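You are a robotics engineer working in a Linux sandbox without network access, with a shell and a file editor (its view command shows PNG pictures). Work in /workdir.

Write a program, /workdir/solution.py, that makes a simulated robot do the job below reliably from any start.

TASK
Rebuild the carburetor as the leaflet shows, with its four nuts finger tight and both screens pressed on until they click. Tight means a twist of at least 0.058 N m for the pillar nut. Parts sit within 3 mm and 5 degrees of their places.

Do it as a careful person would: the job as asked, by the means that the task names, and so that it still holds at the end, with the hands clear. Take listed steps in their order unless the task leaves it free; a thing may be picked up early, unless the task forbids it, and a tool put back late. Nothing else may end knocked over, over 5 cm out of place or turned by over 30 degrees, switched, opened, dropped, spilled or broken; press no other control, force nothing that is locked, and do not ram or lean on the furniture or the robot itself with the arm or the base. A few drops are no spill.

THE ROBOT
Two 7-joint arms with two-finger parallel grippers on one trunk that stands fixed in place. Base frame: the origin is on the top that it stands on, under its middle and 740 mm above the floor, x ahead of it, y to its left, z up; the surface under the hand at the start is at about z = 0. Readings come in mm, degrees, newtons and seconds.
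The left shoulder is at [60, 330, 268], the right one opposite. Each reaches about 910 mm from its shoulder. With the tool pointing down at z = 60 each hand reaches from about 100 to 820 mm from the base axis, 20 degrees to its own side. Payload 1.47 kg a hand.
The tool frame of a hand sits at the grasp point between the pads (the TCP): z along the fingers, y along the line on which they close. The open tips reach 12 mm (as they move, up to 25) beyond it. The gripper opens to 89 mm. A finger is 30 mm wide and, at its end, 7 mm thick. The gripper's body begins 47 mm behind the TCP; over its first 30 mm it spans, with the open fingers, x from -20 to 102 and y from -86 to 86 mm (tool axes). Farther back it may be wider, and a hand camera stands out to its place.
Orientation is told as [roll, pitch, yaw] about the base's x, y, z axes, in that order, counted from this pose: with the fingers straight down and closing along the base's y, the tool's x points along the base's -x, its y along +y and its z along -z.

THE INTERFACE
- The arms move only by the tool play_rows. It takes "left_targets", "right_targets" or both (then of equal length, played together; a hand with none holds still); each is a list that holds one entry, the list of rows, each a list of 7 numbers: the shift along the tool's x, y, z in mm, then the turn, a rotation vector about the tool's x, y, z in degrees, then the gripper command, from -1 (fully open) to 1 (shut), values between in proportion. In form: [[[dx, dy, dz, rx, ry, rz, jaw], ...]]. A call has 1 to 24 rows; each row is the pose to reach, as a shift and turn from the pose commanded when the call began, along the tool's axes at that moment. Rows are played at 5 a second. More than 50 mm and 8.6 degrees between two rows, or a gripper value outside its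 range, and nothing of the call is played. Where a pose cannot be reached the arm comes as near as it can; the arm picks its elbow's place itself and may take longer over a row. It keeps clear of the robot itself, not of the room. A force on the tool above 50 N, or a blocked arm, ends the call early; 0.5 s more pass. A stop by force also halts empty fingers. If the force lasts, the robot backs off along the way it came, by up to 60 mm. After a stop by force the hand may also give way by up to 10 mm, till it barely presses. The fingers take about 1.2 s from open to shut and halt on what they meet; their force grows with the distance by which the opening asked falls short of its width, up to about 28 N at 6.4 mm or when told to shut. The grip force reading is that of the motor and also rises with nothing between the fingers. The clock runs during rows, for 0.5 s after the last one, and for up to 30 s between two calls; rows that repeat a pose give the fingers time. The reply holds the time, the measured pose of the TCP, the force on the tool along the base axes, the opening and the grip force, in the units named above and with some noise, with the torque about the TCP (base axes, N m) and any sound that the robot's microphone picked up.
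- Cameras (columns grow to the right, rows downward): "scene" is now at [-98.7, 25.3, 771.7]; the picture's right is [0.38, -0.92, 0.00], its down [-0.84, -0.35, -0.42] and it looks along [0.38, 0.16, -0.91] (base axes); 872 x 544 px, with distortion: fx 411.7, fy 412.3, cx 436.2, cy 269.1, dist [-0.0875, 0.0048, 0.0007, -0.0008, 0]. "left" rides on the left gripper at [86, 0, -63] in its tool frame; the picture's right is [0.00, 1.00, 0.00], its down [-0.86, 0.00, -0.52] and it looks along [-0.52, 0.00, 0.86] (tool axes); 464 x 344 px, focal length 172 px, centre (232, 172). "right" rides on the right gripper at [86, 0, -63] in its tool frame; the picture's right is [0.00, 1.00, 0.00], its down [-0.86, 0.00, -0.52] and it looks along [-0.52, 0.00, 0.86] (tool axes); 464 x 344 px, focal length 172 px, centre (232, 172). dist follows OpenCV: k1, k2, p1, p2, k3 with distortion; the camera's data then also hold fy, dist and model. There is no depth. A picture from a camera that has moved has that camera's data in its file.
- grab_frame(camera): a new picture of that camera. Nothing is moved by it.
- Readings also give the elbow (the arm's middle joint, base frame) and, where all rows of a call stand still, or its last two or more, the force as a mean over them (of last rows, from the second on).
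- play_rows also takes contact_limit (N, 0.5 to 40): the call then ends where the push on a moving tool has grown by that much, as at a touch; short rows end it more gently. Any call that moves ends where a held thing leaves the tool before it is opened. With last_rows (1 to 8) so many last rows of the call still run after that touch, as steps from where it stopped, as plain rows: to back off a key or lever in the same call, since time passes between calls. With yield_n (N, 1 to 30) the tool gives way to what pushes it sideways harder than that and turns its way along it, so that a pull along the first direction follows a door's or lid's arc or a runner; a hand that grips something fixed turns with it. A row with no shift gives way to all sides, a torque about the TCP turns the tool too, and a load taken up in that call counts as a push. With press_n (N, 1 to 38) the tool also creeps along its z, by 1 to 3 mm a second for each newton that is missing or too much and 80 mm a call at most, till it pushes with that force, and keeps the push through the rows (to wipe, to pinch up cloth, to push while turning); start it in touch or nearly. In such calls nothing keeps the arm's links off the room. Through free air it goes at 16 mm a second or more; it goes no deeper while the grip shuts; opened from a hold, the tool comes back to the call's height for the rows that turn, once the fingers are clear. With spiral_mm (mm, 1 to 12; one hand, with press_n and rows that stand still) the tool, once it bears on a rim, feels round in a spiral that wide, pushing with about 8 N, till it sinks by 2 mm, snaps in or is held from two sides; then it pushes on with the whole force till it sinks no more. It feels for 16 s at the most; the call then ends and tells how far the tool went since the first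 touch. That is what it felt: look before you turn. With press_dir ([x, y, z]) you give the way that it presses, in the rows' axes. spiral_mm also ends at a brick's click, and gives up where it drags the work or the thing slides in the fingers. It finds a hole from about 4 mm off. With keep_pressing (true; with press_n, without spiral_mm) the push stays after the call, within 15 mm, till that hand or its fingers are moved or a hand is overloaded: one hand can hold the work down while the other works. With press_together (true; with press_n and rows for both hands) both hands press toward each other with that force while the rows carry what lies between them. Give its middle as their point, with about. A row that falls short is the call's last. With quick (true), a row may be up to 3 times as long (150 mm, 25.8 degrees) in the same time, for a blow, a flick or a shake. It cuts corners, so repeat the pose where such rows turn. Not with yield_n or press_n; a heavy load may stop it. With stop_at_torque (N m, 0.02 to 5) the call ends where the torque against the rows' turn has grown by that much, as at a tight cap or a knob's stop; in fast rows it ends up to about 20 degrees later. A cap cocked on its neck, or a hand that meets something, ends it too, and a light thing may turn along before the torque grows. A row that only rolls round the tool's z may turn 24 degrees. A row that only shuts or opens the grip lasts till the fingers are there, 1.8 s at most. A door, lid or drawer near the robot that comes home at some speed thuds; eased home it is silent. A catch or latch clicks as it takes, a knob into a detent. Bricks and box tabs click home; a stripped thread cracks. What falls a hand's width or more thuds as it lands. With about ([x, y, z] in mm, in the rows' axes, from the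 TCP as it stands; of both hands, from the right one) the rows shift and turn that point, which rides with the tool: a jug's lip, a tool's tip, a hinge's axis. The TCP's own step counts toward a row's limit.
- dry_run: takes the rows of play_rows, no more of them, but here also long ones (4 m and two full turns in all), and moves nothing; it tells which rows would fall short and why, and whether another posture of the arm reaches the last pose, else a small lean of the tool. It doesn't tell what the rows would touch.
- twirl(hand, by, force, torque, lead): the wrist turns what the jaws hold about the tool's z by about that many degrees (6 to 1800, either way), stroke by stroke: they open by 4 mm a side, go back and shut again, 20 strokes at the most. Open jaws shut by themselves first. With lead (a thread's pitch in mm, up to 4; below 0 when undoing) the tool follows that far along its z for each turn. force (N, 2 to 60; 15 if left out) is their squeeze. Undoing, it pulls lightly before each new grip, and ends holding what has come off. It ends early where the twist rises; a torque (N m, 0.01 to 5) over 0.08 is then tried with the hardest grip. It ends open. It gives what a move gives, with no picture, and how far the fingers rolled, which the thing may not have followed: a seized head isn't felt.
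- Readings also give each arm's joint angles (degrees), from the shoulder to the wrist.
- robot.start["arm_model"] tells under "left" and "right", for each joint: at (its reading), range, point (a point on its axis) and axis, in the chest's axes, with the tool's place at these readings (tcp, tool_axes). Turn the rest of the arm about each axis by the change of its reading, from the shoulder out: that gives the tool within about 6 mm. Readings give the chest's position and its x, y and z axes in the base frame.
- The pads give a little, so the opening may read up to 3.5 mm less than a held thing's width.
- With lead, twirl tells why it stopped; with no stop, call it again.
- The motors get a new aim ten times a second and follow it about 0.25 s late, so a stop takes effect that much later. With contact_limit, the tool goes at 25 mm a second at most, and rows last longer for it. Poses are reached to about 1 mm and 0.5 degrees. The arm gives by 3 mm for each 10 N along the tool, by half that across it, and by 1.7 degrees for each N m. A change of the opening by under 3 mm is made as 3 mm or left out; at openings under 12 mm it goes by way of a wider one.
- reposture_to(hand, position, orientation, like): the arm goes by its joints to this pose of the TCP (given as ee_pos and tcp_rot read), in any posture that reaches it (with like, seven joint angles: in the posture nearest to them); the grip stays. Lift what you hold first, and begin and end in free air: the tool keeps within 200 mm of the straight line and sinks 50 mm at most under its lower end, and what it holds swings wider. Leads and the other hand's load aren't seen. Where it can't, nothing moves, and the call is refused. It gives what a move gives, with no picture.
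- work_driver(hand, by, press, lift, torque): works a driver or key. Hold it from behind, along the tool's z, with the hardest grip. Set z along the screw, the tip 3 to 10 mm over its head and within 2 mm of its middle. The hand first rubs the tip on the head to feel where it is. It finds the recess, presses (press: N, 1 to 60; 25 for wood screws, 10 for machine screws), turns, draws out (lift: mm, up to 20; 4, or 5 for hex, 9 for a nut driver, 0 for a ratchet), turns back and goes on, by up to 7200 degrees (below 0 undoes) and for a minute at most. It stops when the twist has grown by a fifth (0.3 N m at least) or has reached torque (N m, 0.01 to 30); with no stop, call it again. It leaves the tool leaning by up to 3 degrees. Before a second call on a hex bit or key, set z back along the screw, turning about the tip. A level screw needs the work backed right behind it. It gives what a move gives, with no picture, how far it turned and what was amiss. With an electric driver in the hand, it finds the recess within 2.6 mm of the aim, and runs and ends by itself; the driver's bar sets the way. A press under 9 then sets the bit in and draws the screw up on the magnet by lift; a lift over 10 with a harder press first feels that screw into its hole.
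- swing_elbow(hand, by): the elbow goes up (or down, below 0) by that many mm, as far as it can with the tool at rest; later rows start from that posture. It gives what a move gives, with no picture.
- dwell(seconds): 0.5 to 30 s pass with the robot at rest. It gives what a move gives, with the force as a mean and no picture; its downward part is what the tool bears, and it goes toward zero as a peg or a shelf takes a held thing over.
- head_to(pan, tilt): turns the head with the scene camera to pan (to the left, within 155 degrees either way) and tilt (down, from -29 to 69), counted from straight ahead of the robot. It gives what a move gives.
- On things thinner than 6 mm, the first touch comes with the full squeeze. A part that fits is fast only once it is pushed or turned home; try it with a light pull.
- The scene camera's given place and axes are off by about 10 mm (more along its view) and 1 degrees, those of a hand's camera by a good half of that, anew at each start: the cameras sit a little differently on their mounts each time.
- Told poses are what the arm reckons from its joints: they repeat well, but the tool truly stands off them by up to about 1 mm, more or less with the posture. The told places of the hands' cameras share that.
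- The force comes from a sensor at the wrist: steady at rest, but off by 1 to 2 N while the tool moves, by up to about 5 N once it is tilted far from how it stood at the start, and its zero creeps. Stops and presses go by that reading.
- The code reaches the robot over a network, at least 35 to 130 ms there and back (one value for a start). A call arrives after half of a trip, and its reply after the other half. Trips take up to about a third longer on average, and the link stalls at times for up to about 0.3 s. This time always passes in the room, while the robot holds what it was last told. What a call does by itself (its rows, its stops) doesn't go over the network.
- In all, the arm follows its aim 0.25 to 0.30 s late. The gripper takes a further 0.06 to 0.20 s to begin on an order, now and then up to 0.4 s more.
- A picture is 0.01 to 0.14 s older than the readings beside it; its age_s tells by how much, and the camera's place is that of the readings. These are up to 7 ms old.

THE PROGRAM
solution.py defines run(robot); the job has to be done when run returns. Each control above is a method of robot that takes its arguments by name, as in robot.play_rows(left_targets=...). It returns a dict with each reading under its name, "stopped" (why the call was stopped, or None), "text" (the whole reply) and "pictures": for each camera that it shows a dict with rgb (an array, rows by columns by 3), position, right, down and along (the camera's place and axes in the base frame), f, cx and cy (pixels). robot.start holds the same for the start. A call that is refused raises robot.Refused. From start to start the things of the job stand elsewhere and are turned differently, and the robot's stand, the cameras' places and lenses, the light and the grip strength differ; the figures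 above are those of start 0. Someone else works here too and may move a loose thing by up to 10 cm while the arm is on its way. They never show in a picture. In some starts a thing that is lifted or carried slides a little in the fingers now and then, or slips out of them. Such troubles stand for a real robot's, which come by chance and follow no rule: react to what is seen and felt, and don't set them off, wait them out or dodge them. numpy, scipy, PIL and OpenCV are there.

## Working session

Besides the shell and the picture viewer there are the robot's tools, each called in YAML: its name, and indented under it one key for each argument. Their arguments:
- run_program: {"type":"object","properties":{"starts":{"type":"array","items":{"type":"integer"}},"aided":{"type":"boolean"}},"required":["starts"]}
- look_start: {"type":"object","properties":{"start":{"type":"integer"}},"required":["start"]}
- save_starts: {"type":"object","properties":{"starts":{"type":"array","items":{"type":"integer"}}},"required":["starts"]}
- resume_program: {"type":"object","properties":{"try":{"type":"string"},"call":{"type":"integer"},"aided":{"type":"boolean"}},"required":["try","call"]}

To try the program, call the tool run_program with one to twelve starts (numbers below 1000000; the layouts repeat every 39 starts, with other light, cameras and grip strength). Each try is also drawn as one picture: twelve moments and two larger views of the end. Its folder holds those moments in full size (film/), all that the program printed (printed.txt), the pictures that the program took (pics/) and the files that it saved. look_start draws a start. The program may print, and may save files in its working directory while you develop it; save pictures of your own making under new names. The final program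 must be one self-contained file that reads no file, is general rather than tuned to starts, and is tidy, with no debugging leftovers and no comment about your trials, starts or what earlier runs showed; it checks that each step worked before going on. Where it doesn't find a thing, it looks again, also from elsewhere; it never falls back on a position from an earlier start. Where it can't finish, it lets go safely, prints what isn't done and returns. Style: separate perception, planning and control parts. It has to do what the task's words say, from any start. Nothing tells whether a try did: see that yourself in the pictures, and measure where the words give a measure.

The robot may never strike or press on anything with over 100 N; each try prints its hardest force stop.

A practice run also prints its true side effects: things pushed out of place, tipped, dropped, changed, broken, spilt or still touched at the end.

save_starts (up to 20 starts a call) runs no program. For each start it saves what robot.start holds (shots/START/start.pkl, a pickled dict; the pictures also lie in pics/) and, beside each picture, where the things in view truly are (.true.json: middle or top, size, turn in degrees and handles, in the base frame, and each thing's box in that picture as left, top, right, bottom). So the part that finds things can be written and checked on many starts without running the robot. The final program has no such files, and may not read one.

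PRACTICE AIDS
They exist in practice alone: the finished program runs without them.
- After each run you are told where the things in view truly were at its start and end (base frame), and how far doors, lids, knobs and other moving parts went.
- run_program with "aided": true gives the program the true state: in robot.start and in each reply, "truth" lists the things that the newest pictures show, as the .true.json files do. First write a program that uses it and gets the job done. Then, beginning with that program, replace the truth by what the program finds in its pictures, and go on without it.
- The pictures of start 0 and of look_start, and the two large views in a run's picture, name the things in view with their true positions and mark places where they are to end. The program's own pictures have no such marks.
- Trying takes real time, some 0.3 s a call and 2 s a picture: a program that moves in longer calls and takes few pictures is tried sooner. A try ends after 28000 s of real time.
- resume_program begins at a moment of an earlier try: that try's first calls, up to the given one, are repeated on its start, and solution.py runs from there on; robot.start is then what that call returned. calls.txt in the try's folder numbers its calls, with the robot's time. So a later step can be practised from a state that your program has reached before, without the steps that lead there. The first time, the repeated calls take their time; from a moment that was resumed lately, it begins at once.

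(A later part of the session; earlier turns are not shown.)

```bash
cd /workdir/dev; cat p2_hand.py p3_view.py
```

```text
# The hand: its camera's nominal place, and how far the fingertips reach beyond the TCP.
CAMERA_MOUNT = pose_of((86, 0, -63), np.array([[0, 1, 0], [-0.8567, 0, -0.5158], [-0.5158, 0, 0.8567]]).T)
HAND_DOWN = turn(y=180)
FULL_GAP = 88.8


def tip_reach(gap):
    return float(np.interp(gap, (0, 22, 44, 56, 67, 78, FULL_GAP), (24.6, 25.2, 24.1, 22.4, 19.7, 16.3, 12.0)))


def finger_boxes(gap):
    """The fingers and their links in the tool frame."""
    tip, inner = tip_reach(gap), gap / 2
    return [box for side in (1, -1) for box in (
        Box((-15.5, side * (inner - 0.3), tip - 11), (15.5, side * (inner + 8), tip + 0.5)),
        Box((-15.5, side * (inner - 0.3), tip - 44), (15.5, side * (inner + 14), tip - 9)),
        Box((-17, side * (inner + 2), -75), (17, side * (inner + 24), tip - 40)))]


@lru_cache(maxsize=32)
def hand_skin(gap):
    """Points all over the hand and its camera in the tool frame, closest at the fingertips."""
    housing = [Box((-26, -54, -90), (28, 54, -45)), Box((-41, -54, -150), (41, 54, -90)),
               Box((-56, -20, -115), (-26, 20, -78)), Box((62, -20, -94), (106, 20, -46)),
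               Box((30, -12, -125), (82, 12, -86))]
    pitches = [4, 7, 12] * 2 + [13] * len(housing)
    y, z = np.interp(gap, (8, 44, FULL_GAP), (59, 74, 89)), np.interp(gap, (8, 44, FULL_GAP), (-43, -52, -66))
    knuckle = [(gap / 2 + 15, tip_reach(gap) - 36), (y - 8, z + 11), (y, z + 4), (y, z - 10), (54, -90)]
    links = [line((x, side * a[0], a[1]), (x, side * b[0], b[1]), pitch=6)[:, :3]
             for a, b in zip(knuckle, knuckle[1:]) for x in (-16, -5, 5, 16) for side in (1, -1)]
    return np.vstack(links + [box.skin(pitch) for box, pitch in zip(finger_boxes(gap) + housing, pitches)])


def hand_at(x, y, z, yaw):
    """The tool pointing down, with its camera on the side of that heading."""
    return shift(x, y, z) @ turn(z=yaw + 180) @ HAND_DOWN


# ======================================================================================
# Perception
# ======================================================================================

class View:
    """One picture with the pose of its camera, and of the hand that carries it."""

    def __init__(self, picture, camera, tool=None, gap=0.0):
        self.camera, self.tool, self.gap = camera, tool, gap
        self.focal = np.array([picture["f"], picture.get("fy", picture["f"])])
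        self.centre = np.array([picture["cx"], picture["cy"]]) - 0.5
        self.lens = np.array([[self.focal[0], 0, self.centre[0]], [0, self.focal[1], self.centre[1]], [0, 0, 1]])
        rgb = np.ascontiguousarray(picture["rgb"])
        if "dist" in picture:
            rgb = cv2.undistort(rgb, self.lens, np.asarray(picture["dist"], float))
        self.size = np.array(rgb.shape[1::-1])
        self.tone = cv2.GaussianBlur(np.log(rgb.astype(np.float32) + TONE_FLOOR), (0, 0), 0.6)
        self.grain = edge_field(self.tone)
        self.screens = []
        if tool is not None:
            self.screens = [(inverse(tool), box) for box in finger_boxes(gap)]

    @cached_property
    def softened(self):
        """The same view without its finest detail, such as the coils of a spring."""
        view = copy(self)
        view.tone = cv2.GaussianBlur(self.tone, (0, 0), 1.1)
        view.grain = edge_field(view.tone)
        return view

    @cached_property
    def crisp(self):
        """The edge directions without those of soft edges, such as a shadow's."""
        return edge_field(self.tone, 3 * FAINT_EDGE)

    def pixels(self, in_camera):
        return in_camera[..., :2] / np.maximum(in_camera[..., 2:], 1.0) * self.focal + self.centre

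    def project(self, points):
        return self.pixels(carry(inverse(self.camera), points))

    def shows(self, points, border=4):
        """Which points lie in the picture with nothing known in front of them."""
        uv = self.project(points)
        good = ((uv > border) & (uv < self.size - 1 - border)).all(-1)
        for to_box, box in self.screens:
            good &= ~box.blocks(carry(to_box, self.camera[:3, 3]), carry(to_box, points))
        return good

    def detail(self, points):
        """The pixels a square mm with which level ground at some points shows; 0 where it is hidden or far aside."""
        local, height = carry(inverse(self.camera), points), self.camera[2, 3] - points[..., 2]
        steep = height > 0.55 * np.linalg.norm(local, axis=-1)
        return self.shows(points, 8) * steep * self.focal[0] ** 2 * height / np.maximum(local[..., 2], 10) ** 3

    def outline(self, shape, pose):
        """The visible edge samples of a shape, with their pixels and the normals there."""
        edges = shape.seen_from(carry(inverse(pose), self.camera[:3, 3]))
        edges = edges[self.shows(carry(pose, edges[:, :3]))]
        uv = self.project(carry(pose, edges[:, :3]))
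        along = unit(self.project(carry(pose, edges[:, :3] + 0.1 * edges[:, 3:6])) - uv)
        return edges, uv, along[:, ::-1] * [-1, 1]

    def match(self, shape, pose, reach):
        """For each visible edge sample, the picture's best edge within reach pixels across it."""
        edges, uv, normal = self.outline(shape, pose)
        if not len(edges):
            return np.zeros((0, 3)), np.zeros((0, 2)), np.zeros((0, 2)), np.zeros(0)
        offsets = np.arange(-reach - 0.5, reach + 0.51, 0.25)
        across = uv[:, None] + normal[:, None] * offsets[:, None]
        beside = normal[:, None, ::-1] * [1, -1]
        tone = (self.softened if shape.fuzzy else self).tone
        profile = sum(sample(tone, across + k * beside, cv2.INTER_CUBIC) for k in (-0.8, 0, 0.8)) / 3
        step, offsets = profile[:, 4:] - profile[:, :-4], offsets[2:-2]
        strength = np.sqrt((step ** 2).mean(-1))
        strength[step.mean(-1) * edges[:, 6:] < 0] = 0
        peak = np.zeros_like(strength, bool)
        peak[:, 1:-1] = (strength[:, 1:-1] >= strength[:, :-2]) & (strength[:, 1:-1] > strength[:, 2:])
        best = (peak * strength * np.exp(-(offsets / reach) ** 2)).argmax(1)
        rows = np.flatnonzero(peak[np.arange(len(best)), best])
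        left, middle, right = (strength[rows, best[rows] + k] for k in (-1, 0, 1))
        offset = offsets[best[rows]] + 0.125 * (left - right) / (left - 2 * middle + right)
        weight = middle ** 2 / (middle ** 2 + (2 * FAINT_EDGE) ** 2)
        return edges[rows, :3], uv[rows] + normal[rows] * offset[:, None], normal[rows], weight


TONE_FLOOR = 30.0
FAINT_EDGE = 0.025


def sample(image, uv, how=cv2.INTER_LINEAR):
    """The image's values at a two-dimensional table of pixels."""
    return cv2.remap(image, uv.astype(np.float32), None, how, borderMode=cv2.BORDER_REPLICATE)


def edge_field(tone, faint=FAINT_EDGE):
    """Each pixel's edge direction as a doubled angle, of length near 1 on a clear edge."""
    gx, gy = (cv2.Sobel(tone, cv2.CV_32F, *order, scale=1 / 8) for order in ((1, 0), (0, 1)))
    xx, yy, xy = (gx * gx).mean(-1), (gy * gy).mean(-1), (gx * gy).mean(-1)
    return np.dstack([xx - yy, 2 * xy]) / (xx + yy + faint ** 2)[..., None]


def doubled(normal):
    return np.stack([normal[..., 0] ** 2 - normal[..., 1] ** 2, 2 * normal[..., 0] * normal[..., 1]], -1)


def support(views, shape, pose, shifts=np.zeros((1, 3))):
    """How well the pictures' edges bear out a shape, up to 1, for each of some shifts of its pose."""
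    total, count = np.zeros(len(shifts)), 0
    for view in views:
        edges, _, normal = view.outline(shape, pose)
        if len(edges):
            uv = view.project(carry(pose, edges[:, :3]) + shifts[:, None])
            total += (sample((view.softened if shape.fuzzy else view).grain, uv) * doubled(normal)).sum((1, 2))
            count += len(edges)
    return total / max(count, 0.25 * len(shape.edges) * len(views), 1)


def align(views, shape, placed, spread, reaches, found=None):
    """Fits unknowns with the given spreads to the edges; placed(x, view) gives the poses of camera and shape.

    found may tell for each view where the shape shows in it to begin with.
    """
    spread = np.asarray(spread, float)
    x, free = np.zeros(len(spread)), np.flatnonzero(spread)

    def misses(x):
        parts = []
        for view, (points, uv, normal, _) in zip(views, matches):
            camera, pose = placed(x, view)
            parts.append(((view.pixels(carry(inverse(camera) @ pose, points)) - uv) * normal).sum(1))
        return np.concatenate(parts)

    for reach in reaches:
        found = found or [view.camera @ inverse(placed(x, view)[0]) @ placed(x, view)[1] for view in views]
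        matches, found = [view.match(shape, pose, reach) for view, pose in zip(views, found)], None
        weight, miss = np.concatenate([m[3] for m in matches]), misses(x)
        slope = np.stack([(misses(x + 0.01 * np.eye(len(x))[k]) - miss) / 0.01 for k in free], 1)
        step = np.zeros(len(free))
        for _ in range(6 * bool(len(miss))):
            scale = max(0.45, reach / 4, np.median(np.abs(miss + slope @ step)))
            w = weight / (scale ** 2 + (miss + slope @ step) ** 2) / 4
            normal_matrix = slope.T @ (slope * w[:, None]) + np.diag(spread[free] ** -2.0)
            step = -np.linalg.solve(normal_matrix, slope.T @ (w * miss) + x[free] / spread[free] ** 2)
        x[free] += step
    return x


def refine(views, shape, pose, spread, reaches=(3, 2, 1.5, 1.5)):
    """The pose near the given one that fits the pictures best."""
    return nudged(pose, align(views, shape, lambda x, view: (view.camera, nudged(pose, x)), spread, reaches))


def search(views, shape, pose, reach, pitch=1.0, yaws=(0,)):
    """The best supported pose within a level reach of the given one, and its support."""
    steps = np.arange(-round(reach / pitch), round(reach / pitch) + 1) * pitch
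    shifts = np.stack(np.meshgrid(steps, steps, [0.0]), -1).reshape(-1, 3)
    trials = [tipped(pose, carry(pose, shape.bounds.middle), yaw * UP) for yaw in yaws]
    scores = np.array([support(views, shape, trial, shifts) for trial in trials])
    i, j = np.unravel_index(scores.argmax(), scores.shape)
    return shift(*shifts[j]) @ trials[i], scores[i, j]


class Chart:
    """A grid on a level plane, onto which pictures are laid."""

    def __init__(self, low, high, pitch, size=None):
        self.low, self.pitch = np.array(low, float), pitch
        self.size = size or tuple(5 * int(n / 5 + 1) for n in (np.array(high) - self.low) / pitch)

    def points(self, z=0.0):
        x, y = np.meshgrid(*(self.low[k] + self.pitch * np.arange(self.size[k]) for k in (0, 1)))
        return np.stack([x, y, np.full_like(x, z)], -1)

    def lay(self, view, image, z):
        """An image of that view as it falls on the plane at height z."""
        plane = np.array([[self.pitch, 0, self.low[0]], [0, self.pitch, self.low[1]], [0, 0, z], [0, 0, 1]])
        return cv2.warpPerspective(image, view.lens @ (inverse(view.camera) @ plane)[:3], self.size,
                                   flags=cv2.INTER_LINEAR | cv2.WARP_INVERSE_MAP, borderMode=cv2.BORDER_REPLICATE)

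    def response(self, grain, edges, yaw=0.0):
        """The support of level edges, turned by yaw, for their origin at each grid point."""
        spin = turn(z=yaw)
        cells = np.round(carry(spin, edges[:, :3])[:, :2] / self.pitch).astype(int)
        half = np.abs(cells).max()
        kernel = np.zeros((2 * half + 1, 2 * half + 1, 2), np.float32)
        np.add.at(kernel, (cells[:, 1] + half, cells[:, 0] + half), -doubled(carry(spin, edges[:, 3:6])) / len(edges))
        return sum(cv2.filter2D(grain[..., k], -1, kernel[..., k], borderType=cv2.BORDER_CONSTANT) for k in (0, 1))

    def peaks(self, score, count, spacing):
        """The highest separate maxima, as level places with their cells."""
        score, found = score.copy(), []
        for _ in range(count):
            row, column = np.unravel_index(score.argmax(), score.shape)
            found.append((self.low + self.pitch * np.array([column, row]), (row, column)))
            cv2.circle(score, (int(column), int(row)), round(spacing / self.pitch), -9.0, -1)
        return found


def spot_body(view):
    """The body's most likely pose in one picture, and its support."""
    chart = Chart((50, -500), (750, 900), 2.0)
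    grain = edge_field(cv2.GaussianBlur(chart.lay(view, view.tone, DECK), (0, 0), 0.8), 0.04)
    grain *= view.shows(chart.points(DECK))[..., None]
    yaws = np.arange(-45, 46, 3)
    scores = np.array([chart.response(grain, BODY.edges, yaw) for yaw in yaws])
    (at, cell), = chart.peaks(scores.max(0), 1, 20)
    pose = shift(*at, DECK) @ turn(z=yaws[scores[:, cell[0], cell[1]].argmax()])
    pose = refine([view], BODY, pose, (8, 8, 10, 0, 0, 3), (5, 4, 3, 2, 1.5))
    seen = len(view.outline(BODY, pose)[0]) / len(BODY.edges)
    return pose, support([view], BODY, pose)[0] * min(1.0, seen / 0.7)


def calibrate(views, body):
    """The place of a hand's camera in the tool frame, the body's pose, and how well the two fit the views."""
    def placed(x, view):
        return view.tool @ mount(x), nudged(body, [x[6], x[7], 0, 0, 0, x[8]])

    def mount(x):
        return shift(*x[:3]) @ CAMERA_MOUNT @ turn(*x[3:6])

    found = []
    for view in views:
        starts = [search([view], BODY, raised(body, up), 27, 1.5, (-2, 0, 2)) for up in (-10, 0, 10)]
        found.append(refine([view], BODY, max(starts, key=lambda start: start[1])[0], (4, 4, 8, 1, 1, 2), (4, 3, 2)))
    x = align(views, BODY, placed, (8, 8, 8, 1, 1, 1, 15, 15, 3), (2, 3, 2, 1.5, 1.5), found)
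    for view in views:
        view.camera = view.tool @ mount(x)
    body = placed(x, views[0])[1]
    return mount(x), body, support(views, BODY, body)[0]


def best_views(views, point, count=5):
    detail = np.array([view.detail(np.array([point], float))[0] for view in views])
    return [views[k] for k in np.argsort(-detail)[:count] if detail[k] > 0.2 * detail.max()]


class Overlay:
    """Many views laid over each other on a level plane: what lies at its height adds up, the rest is blurred."""

    def __init__(self, views, chart, floor=0.0):
        self.chart, self.floor, self.patches = chart, floor, []
        self.weight, coarse = np.full(chart.size[::-1], 0.05, np.float32), chart.points(floor + 22)[2::5, 2::5]
        for view in views:
            detail = cv2.erode(np.minimum(view.detail(coarse), 1).astype(np.float32), np.ones((3, 3)))
            x, y, width, height = cv2.boundingRect((detail > 0.12).astype(np.uint8))
            if width:
                patch = Chart(chart.low + 5 * chart.pitch * np.array([x, y]), None, chart.pitch, (5 * width, 5 * height))
                weight = np.kron(detail[y:y + height, x:x + width], np.ones((5, 5), np.float32))
                cells = np.s_[5 * y:5 * (y + height), 5 * x:5 * (x + width)]
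                self.patches.append((view, patch, cells, weight))
                self.weight[cells] += weight

    def mean(self, z, measure=lambda grain: grain):
        total = np.zeros((*self.weight.shape, 2), np.float32)
< truncated lines 294-322 >
...(edges, np.median(edges[:, 2]), range(0, 360, 10), allowed, count)]

    def clutter(self, allowed, count, z=22.0):
        """The places, with a measure, where edges run in all directions as they do round a small thing."""
        def crossing(grain):
            size = 4.5 / self.chart.pitch
            strength = cv2.GaussianBlur(np.linalg.norm(grain, axis=-1), (0, 0), size)
            spare = strength - np.linalg.norm(cv2.GaussianBlur(grain, (0, 0), size), axis=-1)
            return np.sqrt(np.maximum(spare, 0))[..., None]

        score = self.mean(z, crossing)[..., 0] ** 2
        score *= allowed & (score >= cv2.dilate(score, np.ones((5, 5))))
        return [(at, score[cell]) for at, cell in self.chart.peaks(score, count, 14) if score[cell] > 0]


def colour(views, points):
    """The median brightness, warmth (red over blue) and redness (red over green) at some points."""
    tones = np.vstack([sample(view.tone, view.project(points)[None])[0] - view.white for view in views])
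    return np.median(np.c_[tones.mean(1), tones[:, 0] - tones[:, 2], tones[:, 0] - tones[:, 1]], axis=0)


def examine(views, shape, pose, reach, yaws):
    """The pose near the given one at which a shape fits the views best, and its support."""
    if reach > 4:
        pose, _ = search(views, shape, pose, reach, 1.5, yaws[::2])
    pose, _ = search(views, shape, pose, 2, 1.0, yaws)
    pose = refine(views, shape, pose, (2, 2, 0.7, 0, 0, 4 * (len(yaws) > 1)), (2, 1.5))
    return pose, support(views, shape, pose)[0]


def trial_yaws(kind):
    """The turns worth trying on a thing's proposed pose."""
    if kind in (COVER, JET_BLOCK, NUT_BLOCK, FLOAT):
        return range(-6, 7, 2)
    return range(0, kind.period or 1, 4 if kind is TRUMPET else 10)


def has_its_colour(views, kind, pose):
    return kind.colours is None or kind.colours.distance(colour(views, carry(pose, kind.shape.core))) <= 0


def covered(things, points, margin):
    """Which places on a level surface lie under or near some things."""
    hit = np.zeros(points.shape[:-1], bool)
    for thing in things:
        near = np.linalg.norm(points[..., :2] - thing.pose[:2, 3], axis=-1) < thing.shape.span + margin
        probes = points[near] + 5 * UP
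        if not thing.upright:
            probes[:, 2] = np.clip(thing.middle[2], probes[:, 2], probes[:, 2] + 20)
        in_bore = (np.linalg.norm(probes - thing.pose[:3, 3], axis=-1) < 18) & (thing.kind in LARGE_KINDS)
        hit[near] |= in_bore | (thing.distance(probes) < margin)
    return hit


def in_rack(views, known):
    """The emulsion tubes, beside the known ones, that the views show in the holes of their block."""
    fits = []
    for hole in (thing.pose @ shift(*at, RACK_FLOOR) for thing in known if thing.kind is JET_BLOCK for at in RACK_HOLES):
        close = best_views(views, carry(hole, (0, 0, 30)), 6)
        if close and all(apart(hole, thing.pose) > 8 for thing in known):
            fits.append((*examine(close, EMULSION.shape, hole, 2, (0,))[::-1], EMULSION))
    return choose(fits, 0.3, 14)


def take_stock(views, low, high, is_bench):
    """The things that the views clearly show to stand on the bench between two corners."""
    found, overlay = [], Overlay(views, Chart(low, high, 2.0))
    points = overlay.chart.points()
    free = is_bench(points)
    for kind in LARGE_KINDS:
        fits = []
        for pose in overlay.standing(kind, free, kind.count + 2):
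            close = best_views(views, carry(pose, (0, 0, kind.level)), 6)
            if close:
                fits.append((*examine(close, kind.shape, pose, 5, trial_yaws(kind))[::-1], kind))
        chosen = choose(fits, 0.55 if kind in PARTS else 0.45, 30)
        free &= ~covered(chosen, points, 8)
        found += chosen

    found += in_rack(views, found)
    kinds = [kind for kind in SMALL_KINDS if sum(thing.kind is kind for thing in found) < kind.count]
    overlay = Overlay(views, Chart(low, high, 1.25))
    points = overlay.chart.points()
    free = is_bench(points) & ~covered(found, points, 4)
    spots = [pose[:2, 3] for kind in kinds[::-1] for pose in overlay.standing(kind, free, kind.count + 2)]
    spots += [at for at, _ in overlay.clutter(free, 4 + sum(kind.count for kind in kinds))]
    fits, tried = [], []
    for at in spots:
        close = best_views(views, (*at, 25), 6)
        if close and all(np.linalg.norm(at - other) > 3 for other in tried):
            tried.append(at)
            for kind in kinds:
                pose, score = examine(close, kind.shape, shift(*at), 6, trial_yaws(kind))
                if has_its_colour(close, kind, pose):
                    fits.append((score, pose, kind))
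    return found + choose(fits, 0.4, 14)


def choose(fits, least, spacing):
    """The best supported fits that lie apart, as things, and of each kind no more than there are."""
    chosen, taken = [], []
    for score, pose, kind in sorted(fits, key=lambda fit: -fit[0]):
        if score > least and all(apart(pose, other) > spacing for other in taken):
            taken.append(pose)
            if sum(thing.kind is kind for thing in chosen) < kind.count:
                chosen.append(Thing(kind.shape, pose, kind))
    return chosen


def flank_support(views, shape, pose):
    """The support that crisp edges give to the weaker of a lying thing's two flanks."""
    across, votes, sides = np.cross(UP, shape.lengthwise(pose)) @ pose[:3, :3], [[0, 0]], [[True, False]]
    for view in views:
        edges, uv, normal = view.outline(shape, pose)
        if len(edges):
            votes.append((sample(view.crisp, uv[None])[0] * doubled(normal)).sum(1))
            sides.append(edges[:, :3] @ across > 0)
    votes, sides = np.concatenate(votes), np.concatenate(sides)
    return min(votes[sides].mean(), votes[~sides].mean())


def own_support(views, part):
    """A part's support, less what it owes to lines that run on past both its ends, or to a shadow beside an edge."""
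    here, *beyond = support(views, part.shape, part.pose, np.outer((0, 1, -1), part.shape.lengthwise(part.pose)))
    thin = part.kind in SMALL_KINDS and part.on_side and not part.shape.fuzzy
    return min(here - max(0.0, min(beyond)), flank_support(views, part.shape, part.pose) if thin else 1.0)


def has_room(part, things):
    """Whether a part can be where it is without lying inside some things."""
    core = carry(part.pose, part.shape.core)
    return all((thing.distance(core) < -2).mean() < 0.05 for thing in things)


def touches(part, things):
    return any(thing.distance(carry(part.pose, part.shape.fallen.edges[:, :3])).min() < 3 for thing in things)


def suspects(views, low, high, ground, kind, known):
    """Places on a ground, between two corners, where a part of a kind may stand or lie, each with its support."""
    if ground.thing:
        middle, span = ground.thing.middle[:2], np.linalg.norm(ground.thing.shape.bounds.half[:2])
        low, high = np.maximum(low, middle - span - 40), np.minimum(high, middle + span + 40)
    if (high - low).min() < 40:
        return []
    others = [thing for thing in known if thing is not ground.thing]
    overlay = Overlay(views, Chart(low, high, 1.25 if kind in SMALL_KINDS else 2.0), ground.height)
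    points = overlay.chart.points(ground.height)
    free = ground.holds(points) & ~covered(others, points, 2)
    trials = [(kind.shape, pose, trial_yaws(kind)) for pose in overlay.standing(kind, free, *((16, 8) if kind in SMALL_KINDS else (5, 20)))]
    for fall in kind.falls:
        shape = kind.shape.fallen
        trials += [(shape, pose, range(-12, 13, 4)) for pose in overlay.lying(shape, shape.resting(*fall), free, 8)]
    fits = []
    for shape, pose, yaws in trials:
        close = best_views(views, carry(pose, shape.bounds.middle), 6)
        if close:
            part = Thing(shape, examine(close, shape, pose, 5, yaws)[0], kind)
            may_lean = part.upright and kind in LARGE_KINDS
            if has_its_colour(close, kind, part.pose) and (may_lean or has_room(part, others)):
                fits.append((own_support(close, part) / (1 + 0.6 / len(close) ** 2), np.r_[part.middle[:2], ground.height]))
    places = []
    for score, at in sorted(fits, key=lambda fit: -fit[0]):
        if score > 0.17 and all(np.linalg.norm(at - other) > 12 for _, other in places):
            places.append((score, at))
    note("  suspects", kind.name, [(round(float(score), 2), at.round()) for score, at in places[:4]])
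    return places


@dataclass
class Sighting:
    """What a close look at a place showed."""
    at: np.ndarray
    score: float
    part: Thing

    @property
    def likely(self):
        return self.score > 0.3 and (self.score > 0.36 or self.part.kind in SMALL_KINDS)

    @property
    def sure(self):
        return self.score > 0.42 and (self.score > 0.52 or self.part.kind in SMALL_KINDS)


def propped(views, part, floor):
    """The part as it fits the views best if it leans, with one side on a level surface."""
    trials = [part.shape.grounded(tipped(part.pose, part.middle, tilt * turn(z=way)[:3, 0]), floor)
              for tilt in (10, 20, 30) for way in range(0, 360, 45)]
    yaws = (0, -10, 10) if part.kind.period or not part.upright else (0,)
    starts = sorted((search(views, part.shape, pose, 12, 2.0, yaws) for pose in trials), key=lambda start: -start[1])
    poses = [refine(views, part.shape, pose, (3, 3, 3, 5, 5, 5), (4, 3, 2, 1.5, 1.5)) for pose, _ in starts[:3]]
    return Thing(part.shape, max(poses, key=lambda pose: support(views, part.shape, pose)[0]), part.kind)


def recognise(views, kind, at, ground, known):
    """The support of a part of a kind whose middle is over a place on a ground, and the part as it most likely rests."""
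    others, fits = [thing for thing in known if thing is not ground.thing], []

    def consider(part, handicap=0.0):
        if has_its_colour(views, kind, part.pose) and has_room(part, others):
            fits.append((own_support(views, part) - handicap, part))

    for fall in (None, *kind.falls):
        shape = kind.shape.fallen if fall else kind.shape
        rest = shape.resting(*fall) if fall else shift(*-shape.bounds.middle[:2])
        yaws = range(0, 360 if fall else kind.period or 1, 6)
        rough, _ = search(views, shape, shift(*at) @ rest, 7.5, 1.5, yaws)
        for flip in (0, 180) if fall else (0,):
            start = tipped(rough, carry(rough, shape.bounds.middle), flip * UP)
            pose, score = examine(views, shape, start, 5, range(-6, 7, 2) if len(yaws) > 1 else (0,))
            part = Thing(shape, shape.grounded(pose, ground.height) if fall else pose, kind)
            if ground.holds(part.middle):
                consider(part)
            if 0.15 < score < 0.7 and (kind in LARGE_KINDS) == part.upright and touches(part, known):
                leaning = propped(views, part, ground.height)
                if touches(leaning, known):
                    consider(leaning, 0.1)
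    note("  recognise", kind.name, at, len(views), [(round(float(s), 2), round(lean(t.pose))) for s, t in fits])
    return max(fits, key=lambda fit: fit[0], default=(0.0, None))


def shows_seated(view, kind, pose):
    """Whether a view from close above shows a part in its seat. The spring lies too deep to be seen."""
    top = carry(pose, [(x, y, kind.level) for x in (-2, 0, 2) for y in (-2, 0, 2)])
    if kind is CHOKE:
        far_wall = top[4] + kind.shape.radius * unit((top[4] - view.camera[:3, 3]) * [1, 1, 0])
        above, below = (colour([view], far_wall + np.outer(depths, UP))[0] for depths in ((4, 7, 10), (-3, -6, -9)))
        return below < above - 0.22
    if kind in (EMULSION, JET):
        return colour([view], top)[0] > -0.95
    if kind is PLUNGER:
        return colour([view], top)[1] > 0.25
    fitted = refine([view], kind.shape, pose, (1, 1, 1.5, 0, 0, 2 * (kind.period > 60)))
    score = support([view], kind.shape, fitted)[0]
    note("  seated", fitted[:3, 3] - pose[:3, 3], wrap(heading(fitted) - heading(pose)), score)
    return kind is SPRING or score > 0.5


def find_leaflet(views, body):
    """The pose of the leaflet that leans behind the body. Its paper gives back more blue than the wood round it."""
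    foot, edges = body @ shift(240, 0, 5 - DECK), LEAFLET.edges
    close = {view for y in (-260, -130, 130, 260) for view in best_views(views, carry(foot, (0, y, 0)), 4)}
    shifts, inward = Chart((-36, -120), (30, 120), 3).points().reshape(-1, 3), 3 * np.cross((1, 0, 0), edges[:, 3:6])
    poses = [foot @ turn(z=yaw) @ LEAFLET_LEAN for yaw in np.arange(-6, 6.1, 1)]
    contrast = np.zeros((len(poses), len(shifts)))
    for pose, total in zip(poses, contrast):
        for view in close:
            inner, outer = (view.project(carry(pose, edges[:, :3] + way) + shifts[:, None]) for way in (inward, -inward))
            step = sample(view.tone, inner)[..., 2] - sample(view.tone, outer)[..., 2]
            total += (np.clip(step, -0.3, 0.3) * ((inner > 0) & (inner < view.size)).all(-1)).sum(1)
    i, j = np.unravel_index(contrast.argmax(), contrast.shape)
    return refine(list(close), LEAFLET, shift(*shifts[j]) @ poses[i], (2, 2, 1, 0, 1, 1))


def locate(view, part, reach=6):
    """The pose near its known one at which a close view shows a part, or None."""
    leeway = 28 if part.kind is BOOSTER else 6 * bool(part.kind.period or not part.upright)
    yaws = range(-leeway, leeway + 1, 2)
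    pose, _ = search([view], part.shape, part.pose, reach, 1.0, yaws)
    pose = refine([view], part.shape, pose, (2, 2, 0, 0, 0, 4 * (len(yaws) > 1)), (2, 1.5))
    pose = raised(pose, max(-pose[2, 3], 0) * part.upright)
    score = support([view], part.shape, pose)[0]
    note(" seen", pose[:3, 3] - part.pose[:3, 3], wrap(heading(pose) - heading(part.pose)), score)
    return pose if score > (0.22 if part.kind in SMALL_KINDS or not part.upright else 0.45) else None


def locate_in_hand(view, shape, held, turns):
    """The pose in the tool frame at which a view shows a held part, which may have slid down."""
    def fit(start):
        def placed(x, view):
            return view.camera, view.tool @ shift(*x[:3]) @ start @ turn(z=x[3])

        pose = placed(align([view], shape, placed, (1, 0.6, 0.3, 2 * turns), (2, 1.5)), view)[1]
        return support([view], shape, pose)[0], inverse(view.tool) @ pose

    drops = -np.outer(np.arange(0, 10.1, 0.5), UP)
    drop = drops[support([view], shape, view.tool @ held, drops).argmax()]
    (score, pose), (slid_score, slid) = fit(held), fit(inverse(view.tool) @ shift(*drop) @ view.tool @ held)
    note("  in hand", score, drop[2], slid_score)
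    return slid if slid_score > score + 0.17 else pose


def deck_white(views, body):
    """The tone of the body's bare top face, against which a camera's colours are told."""
    return np.median(np.vstack([sample(view.tone, view.project(carry(body, BARE_DECK))[None])[0] for view in views]), 0)
```

```bash
cd /workdir/dev; sed -n 250,290p p3_view.py; cat p5_arm.py p6_crew.py
```

```text
                cells = np.s_[5 * y:5 * (y + height), 5 * x:5 * (x + width)]
                self.patches.append((view, patch, cells, weight))
                self.weight[cells] += weight

    def mean(self, z, measure=lambda grain: grain):
        total = np.zeros((*self.weight.shape, 2), np.float32)
        for view, patch, cells, weight in self.patches:
            total[cells] += measure(edge_field(patch.lay(view, view.tone, self.floor + z))) * weight[..., None]
        return total / self.weight[..., None]

    def outlines(self, edges, level, yaws, allowed, count, spacing=20):
        """The level poses at which some edges at that height show best."""
        grain = self.mean(level)
        score, spin = np.full(allowed.shape, -1, np.float32), np.zeros(allowed.shape)
        for yaw in yaws:
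            response = np.where(allowed, self.chart.response(grain, edges, yaw), -1)
            score, spin = np.maximum(score, response), np.where(response > score, yaw, spin)
        return [shift(*at, self.floor) @ turn(z=spin[cell]) for at, cell in self.chart.peaks(score, count, spacing) if allowed[cell]]

    def standing(self, kind, allowed, count, spacing=20):
        """The poses at which a kind of thing most likely stands."""
        edges = kind.shape.edges[(np.abs(kind.shape.edges[:, 2] - kind.level) < 2) & (kind.shape.edges[:, 5] == 0)]
        reach = np.linalg.norm(edges[:, :2], axis=1).max()
        yaws = np.arange(0, kind.period, 220 / reach) if kind.period and kind.shape.radius > 30 else (0,)
        return self.outlines(edges, kind.level, yaws, allowed, count, spacing)

    def lying(self, shape, rest, allowed, count):
        """The poses at which a shape most likely lies in that resting pose."""
        edges = shape.seen_from(carry(inverse(rest), 500 * UP))
        points, tangents = carry(rest, edges[:, :3]), edges[:, 3:6] @ rest[:3, :3].T
        edges = np.c_[points, unit(tangents * [1, 1, 0])][np.abs(tangents[:, 2]) < 0.6]
        crossed = np.c_[edges[:, :3], np.cross(UP, edges[:, 3:])]
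        step = np.r_[shape.lengthwise(rest), 0, 0, 0]
        edges = np.vstack([edges, crossed[::2] + step, crossed[1::2] - step])
        return [pose @ rest for pose in self.outlines(edges, np.median(edges[:, 2]), range(0, 360, 10), allowed, count)]

    def clutter(self, allowed, count, z=22.0):
        """The places, with a measure, where edges run in all directions as they do round a small thing."""
        def crossing(grain):
            size = 4.5 / self.chart.pitch
            strength = cv2.GaussianBlur(np.linalg.norm(grain, axis=-1), (0, 0), size)
# ======================================================================================
# Control
# ======================================================================================

ROW_SHIFT, ROW_TURN, ROWS_A_CALL = 48.0, 7.4, 24


class Setback(Exception):
    """A step did not work as it should."""


class Lost(Setback):
    """A part is no longer where it was thought to be."""

    def __init__(self, part, near, what):
        super().__init__(f"the {part.kind.name} {what}")
        self.part, self.near = part, np.array(near[:2])


@dataclass
class Load:
    """A part between the fingers."""
    part: Thing
    pose: np.ndarray      # in the tool frame
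    width: float


class Arm:
    """One arm with its gripper and its camera."""

    def __init__(self, robot, side):
        self.robot, self.side = robot, side
        self.chain = Chain(robot.start["arm_model"][side], np.array(robot.start["chest position"], float))
        self.mount, self.white, self.load = CAMERA_MOUNT, np.zeros(3), None
        self.read(robot.start)
        self.jaw = 1 - 2 * min(self.gap / FULL_GAP, 1.0)

    def read(self, reply, ordered=None):
        """Takes in a reply. The measured pose scatters round the commanded one, so that is only eased toward it."""
        reading = {name: np.array(reply[f"{self.side}_{name}"], float)
                   for name in ("ee_pos", "tcp_rot", "finger_gap", "gripper_force", "joint angles")}
        axes = Rotation.from_euler("xyz", reading["tcp_rot"], degrees=True).as_matrix()
        self.pose = pose_of(reading["ee_pos"], axes) @ HAND_DOWN
        on_track = ordered is not None and not reply["stopped"] and effort(ordered, self.pose, 3, 1.5) < 1
        self.commanded = between(ordered, self.pose, 0.3) if on_track else self.pose
        self.gap, self.posture = float(reading["finger_gap"]), reading["joint angles"]
        self.pinches = self.gap > 3 and reading["gripper_force"] > 0.5
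        return reply

    @property
    def twisted(self):
        """Whether the shoulder has wound itself up, as it does bit by bit over many moves."""
        return abs(self.posture[0]) > 145 or abs(self.posture[2]) > 85

    def order(self, control, **arguments):
        try:
            return control(**arguments)
        except self.robot.Refused as refusal:
            raise Setback(f"the {self.side} arm refused: {refusal}") from refusal

    def rows(self, poses):
        steps = [inverse(self.commanded) @ pose for pose in poses]
        return {f"{self.side}_targets": [[[*map(float, np.r_[step[:3, 3], rotation_vector(step)]), float(self.jaw)]
                                          for step in steps]]}

    def play(self, poses, **options):
        reply = self.send(poses, **options)
        if self.load and (self.gap < self.load.width - 5 or "left the tool" in (reply["stopped"] or "")):
            self.send([self.commanded] * 5)
            note("  after slip", self.gap, self.load.width, LOG["reply"][self.side + "_gripper_force"])
            if self.pinches and self.gap > self.load.width - 5:
                raise Setback(f"the {self.load.part.kind.name} slid in the fingers")
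            load, self.load = self.load, None
            raise Lost(load.part, (self.pose @ load.pose)[:3, 3], "slipped out of the fingers")
        return reply

    def send(self, poses, **options):
        return self.read(self.order(self.robot.play_rows, **self.rows(poses), **options), poses[-1])

    def skin(self, gap=None):
        """Points all over the hand, at any opening up to the given one, and over what it holds."""
        skin = hand_skin(round(self.gap))
        if gap is not None:
            skin = np.vstack([skin, hand_skin(round(gap))])
        return np.vstack([skin, carry(self.load.pose, self.load.part.shape.bounds.skin(12))]) if self.load else skin

    def follow(self, corners, pace=1.0, gap=None, **options):
        """Moves through corner poses, easing in and out. Returns why it was stopped, if it was."""
        if gap is not None:
            self.jaw = 1 - 2 * min(gap / FULL_GAP, 1.0)
        corners = [self.commanded, *corners]
        marks = np.cumsum([0] + [effort(a, b, ROW_SHIFT * pace, ROW_TURN) + 1e-6 for a, b in zip(corners, corners[1:])])
        calls = int(np.ceil(marks[-1] / (ROWS_A_CALL - 4)))
        count = int(np.ceil(marks[-1] / calls)) + (3 if marks[-1] > 0.3 else 1)
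        strides = np.minimum(np.minimum((np.arange(count) + 1) / 2, ((count - np.arange(count)) / 3) ** 2), 1)
        for call in range(calls):
            at = marks[-1] * (call + np.cumsum(strides) / strides.sum()) / calls
            legs = np.clip(np.searchsorted(marks, at) - 1, 0, len(corners) - 2)
            poses = [between(corners[k], corners[k + 1], (s - marks[k]) / (marks[k + 1] - marks[k]))
                     for k, s in zip(legs, at)]
            if effort(self.commanded, poses[0], ROW_SHIFT, ROW_TURN) > 1:
                raise Setback(f"the {self.side} arm fell short on its way")
            stopped = self.play(poses, **options)["stopped"]
            if stopped:
                return stopped
        return None

    def move(self, *corners, within=3.0, **options):
        """Moves through free air to the last of some poses."""
        for way in (corners, corners[-1:]):
            stopped = self.follow(way, **options)
            if stopped:
                raise Setback(f"the {self.side} arm was stopped: {stopped}")
            if effort(self.pose, corners[-1], within, max(1.0, within / 2)) < 1:
                return
            if effort(self.pose, corners[-1], 40, 15) > 1:
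                break
        if effort(self.pose, corners[-1], max(within, 3.0), 2.0) > 1:
            note("short", self.pose[:3, 3] - corners[-1][:3, 3], rotation_vector(self.pose @ inverse(corners[-1])), self.posture)
            raise Setback(f"the {self.side} arm fell short of its aim")

    def rise(self, by, pace=0.4):
        self.move(raised(self.commanded, by), pace=pace)

    def set_gap(self, gap):
        self.jaw = 1 - 2 * np.clip(gap / FULL_GAP, 0, 1)
        self.play([self.commanded])

    def let_go(self, spare=9.0):
        width, self.load = self.load.width, None
        self.set_gap(width + spare)

    def feel(self, *corners, limit=4.0, pace=0.04):
        """Moves slowly through some poses. Returns whether a touch ended it."""
        return self.follow(corners, pace, contact_limit=limit) is not None

    def twirl(self, by, torque):
        """Turns a nut clockwise. Returns whether the twist rose to that torque. The fingers end shut if it is gone."""
        self.load = None
        reply = self.read(self.order(self.robot.twirl, hand=self.side, by=by, force=15, torque=torque, lead=0.8))
        self.jaw = 1 - 2 * self.gap / FULL_GAP
        note("  twirl", reply["text"][reply["text"].find("fingers rolled"):].replace("\n", " | ")[:200])
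        return "rose to the torque" in (reply["stopped"] or "")

    def press(self, force):
        """Pushes along the fingers with that force. Returns whether something was heard to snap home."""
        return bool(self.play([self.commanded] * 8, press_n=force).get("heard"))

    def reposture(self, posture):
        """Changes to another posture, with the hand ending where it is."""
        angles = Rotation.from_matrix((self.pose @ HAND_DOWN)[:3, :3]).as_euler("xyz", degrees=True)
        self.read(self.order(self.robot.reposture_to, hand=self.side, position=self.pose[:3, 3].tolist(),
                             orientation=angles.tolist(), like=posture.tolist()))

    def reaches(self, *poses):
        try:
            text = self.robot.dry_run(**self.rows(poses))["text"]
        except self.robot.Refused:
            return False
        if "every row is in reach" not in text:
            note("  dry run:", text.replace("\n", " | ")[:230])
        return "every row is in reach" in text

    def look(self, screens=()):
        picture = self.robot.grab_frame(camera=self.side)["pictures"][self.side]
        told = np.array([picture["right"], picture["down"], picture["along"]], float).T
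        tool = pose_of(self.pose[:3, 3], Rotation.from_matrix(told @ CAMERA_MOUNT[:3, :3].T).as_matrix())
        view = View(picture, tool @ self.mount, tool, self.gap)
        view.white, view.screens = self.white, [*view.screens, *screens]
        return view


class Crew:
    """Moves the two arms about the room, one at a time, and looks for things with their cameras."""

    def __init__(self, robot):
        self.robot, self.working = robot, None
        self.arms = [Arm(robot, side) for side in ("left", "right")]
        self.room = Room([arm.chain for arm in self.arms], self.find_body())
        self.hands, self.misses = [], []

    def find_body(self):
        """The body's rough pose, from the first pictures or else from others of the head."""
        def spot(picture):
            axes = np.array([picture["right"], picture["down"], picture["along"]], float).T
            return spot_body(View(picture, pose_of(picture["position"], axes)))

        spots = [spot(picture) for picture in self.robot.start["pictures"].values()]
        for pan in (0, 35, -35, 70):
            if max(score for _, score in spots) > 0.75:
                break
            self.robot.head_to(pan=pan, tilt=60)
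            spots.append(spot(self.robot.grab_frame(camera="scene")["pictures"]["scene"]))
        pose, score = max(spots, key=lambda spot: spot[1])
        if score < 0.55:
            raise Setback("the carburetor's body is nowhere to be seen")
        return shift(*pose[:2, 3], DECK) @ turn(z=heading(pose))

    def call(self, arm):
        """Readies an arm for work, and makes room for it by parking the other one."""
        if self.working is not arm:
            self.park(*[other for other in self.arms if other is not arm])
            self.working = arm
        if arm.twisted and not arm.load:
            self.unwind(arm)

    def park(self, arm):
        """Swings an arm out to its own side."""
        bearing = 65 * np.sign(arm.chain.shoulder[1])
        yaw = bearing + np.clip(wrap(heading(arm.pose) - arm.chain.bearing(arm.pose)), -100, 100)
        pose = hand_at(*arm.chain.place(440, bearing, 320), yaw)
        self.steer(arm, pose, self.room.best_posture(arm.chain, pose)[0], within=30)

    def unwind(self, arm):
        """Parks an arm and gives it its most relaxed posture there."""
        self.park(arm)
        posture = self.room.best_posture(arm.chain, arm.pose)[0]
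        note("UNWIND", arm.side, arm.posture, posture)
        if posture is not None and np.abs(posture - arm.posture).max() > 20:
            arm.reposture(posture)

    def travel(self, arm, goal, posture, gap=None, within=3.0):
        self.call(arm)
        self.steer(arm, goal, posture, gap, within)

    def steer(self, arm, goal, posture, gap=None, within=3.0):
        """Takes a hand round all things to a goal, slowly where it starts or ends among them."""
        way = plan_way(self.room, arm.chain, arm.pose, arm.posture, goal, posture, arm.skin(gap), low=bool(arm.load))
        tight_start, tight_end = self.room.cramped(arm.chain, [arm.pose, goal], arm.skin(gap))
        if tight_start:
            arm.move(way[0], pace=0.3)
        arm.move(*way[:len(way) - tight_end], within=min(within, 2) if tight_end else within, gap=gap,
                 pace=0.6 if arm.load else 1.0)
        if tight_end and arm.feel(goal, pace=1.0):
            raise Setback(f"the {arm.side} hand met something on its way down")

    def look(self, arm):
        return arm.look(self.room.screens())

    def look_from(self, arm, stops):
        """Views from some poses, or from as near to them as the hand gets."""
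        views = []
        for pose, posture in in_short_order(stops, arm.pose, arm.posture):
            try:
                self.travel(arm, pose, posture, LOOKING_GAP, within=15)
            except Setback as setback:
                print(f"Setback: {setback}.")
            views.append(self.look(arm))
        return views

    def plan_views(self, cells, need, height=185.0):
        lens = View(self.robot.start["pictures"]["left"], np.eye(4))
        return plan_survey(self.room, [arm.chain for arm in self.hands], lens, cells, need, height)

    def look_at(self, cells, need, heights=(185.0,)):
        """Views that show some places with the needed detail, from the lowest height that gives several."""
        for height in heights:
            tours = self.plan_views(cells, need, height)
            if sum(map(len, tours.values())) > 1:
                break
        arms = sorted(self.hands, key=lambda arm: arm is not self.working)
        return [view for arm in arms for view in self.look_from(arm, tours[arm.chain])]

    def survey(self):
        """Calibrates the hands' cameras on the body and finds all things round it."""
        room, views = self.room, []
        stops = {arm: plan_body_views(room, arm.chain) for arm in self.arms}
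        self.hands = [arm for arm in self.arms if len(stops[arm]) >= 4]
        middle = room.work_area()
        tours = self.plan_views(room.bench_cells(middle, WORK_REACH), 1.3)
        for arm in self.hands:
            close = self.look_from(arm, stops[arm])
            arm.mount, room.body.pose, fit = calibrate(close, room.body.pose)
            arm.white[:] = deck_white(close, room.body.pose)
            note("calibrated", arm.side, len(close), fit, room.body.pose[:2, 3], heading(room.body.pose), len(tours[arm.chain]))
            views += close + self.look_from(arm, tours[arm.chain])
        room.leaflet = Thing(LEAFLET, find_leaflet(views, room.body.pose))
        room.things = take_stock(views, middle - WORK_REACH - 30, middle + WORK_REACH + 30, room.is_bench)
        note("found", len(room.things))
        for kind in PARTS:
            for _ in range(kind.count - room.count(kind)):
                self.accept(self.follow_up(kind, views, middle, WORK_REACH, []))

    def seek(self, kind, near):
        """Looks for one more part of a kind, in ever wider circles round a place."""
        room, views, sightings, highest = self.room, [], [], TALLEST_PART
        for middle, reach in ((near, 110), (near, 250), (room.work_area(), WORK_REACH + 70)):
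            if highest < DECK and apart(shift(*middle), room.body.pose) < np.min(reach) + 30:
                views += self.look_from(self.working, plan_body_views(room, self.working.chain, 30))
                highest = np.inf
            views += self.look_at(room.bench_cells(middle, reach), 1.1)
            if any(sighting.sure for sighting in self.follow_up(kind, views, middle, reach, sightings, highest)):
                break
        if not self.accept(sightings):
            raise Setback(f"one {kind.name} is nowhere to be seen")

    def follow_up(self, kind, views, middle, reach, sightings, highest=TALLEST_PART):
        """Looks closely where some views hint at a part of a kind, and adds what shows there to the sightings."""
        def doubt(at):
            return sum(other is kind and np.hypot(*(at[:2] - place)) < 10 for other, place in self.misses)

        known = [self.room.body, self.room.leaflet, *self.room.things]
        hints = [(score - 0.1 * doubt(at), at, ground) for ground in self.room.grounds(kind) if ground.height < highest
                 for score, at in suspects(views, middle - reach - 40, middle + reach + 40, ground, kind, known)
                 if all(np.linalg.norm(at - old.at) > 12 for old in sightings)]
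        for _, at, ground in sorted(hints, key=lambda hint: -hint[0])[:4]:
            close = self.look_at(at[None] + kind.level / 2 * UP, 3.3, ground.height + np.array([85, 130, 185]))
            if not close or ground.height > TALLEST_PART:
                close = best_views(close + views, at + 10 * UP, 6)
            score, part = recognise(close, kind, at, ground, known)
            sightings.append(Sighting(at, score - 0.03 * doubt(at), part))
            if sightings[-1].sure:
                break
        return sightings

    def accept(self, sightings):
        """Takes the best of some sightings for true, if it is likely at all. Returns whether it was."""
        best = max(sightings, key=lambda sighting: sighting.score, default=None)
        if best and best.likely:
            note("FOUND", best.part.kind.name, best.part.middle, round(lean(best.part.pose)), best.score)
            self.room.things.append(best.part)
        return bool(best and best.likely)
```

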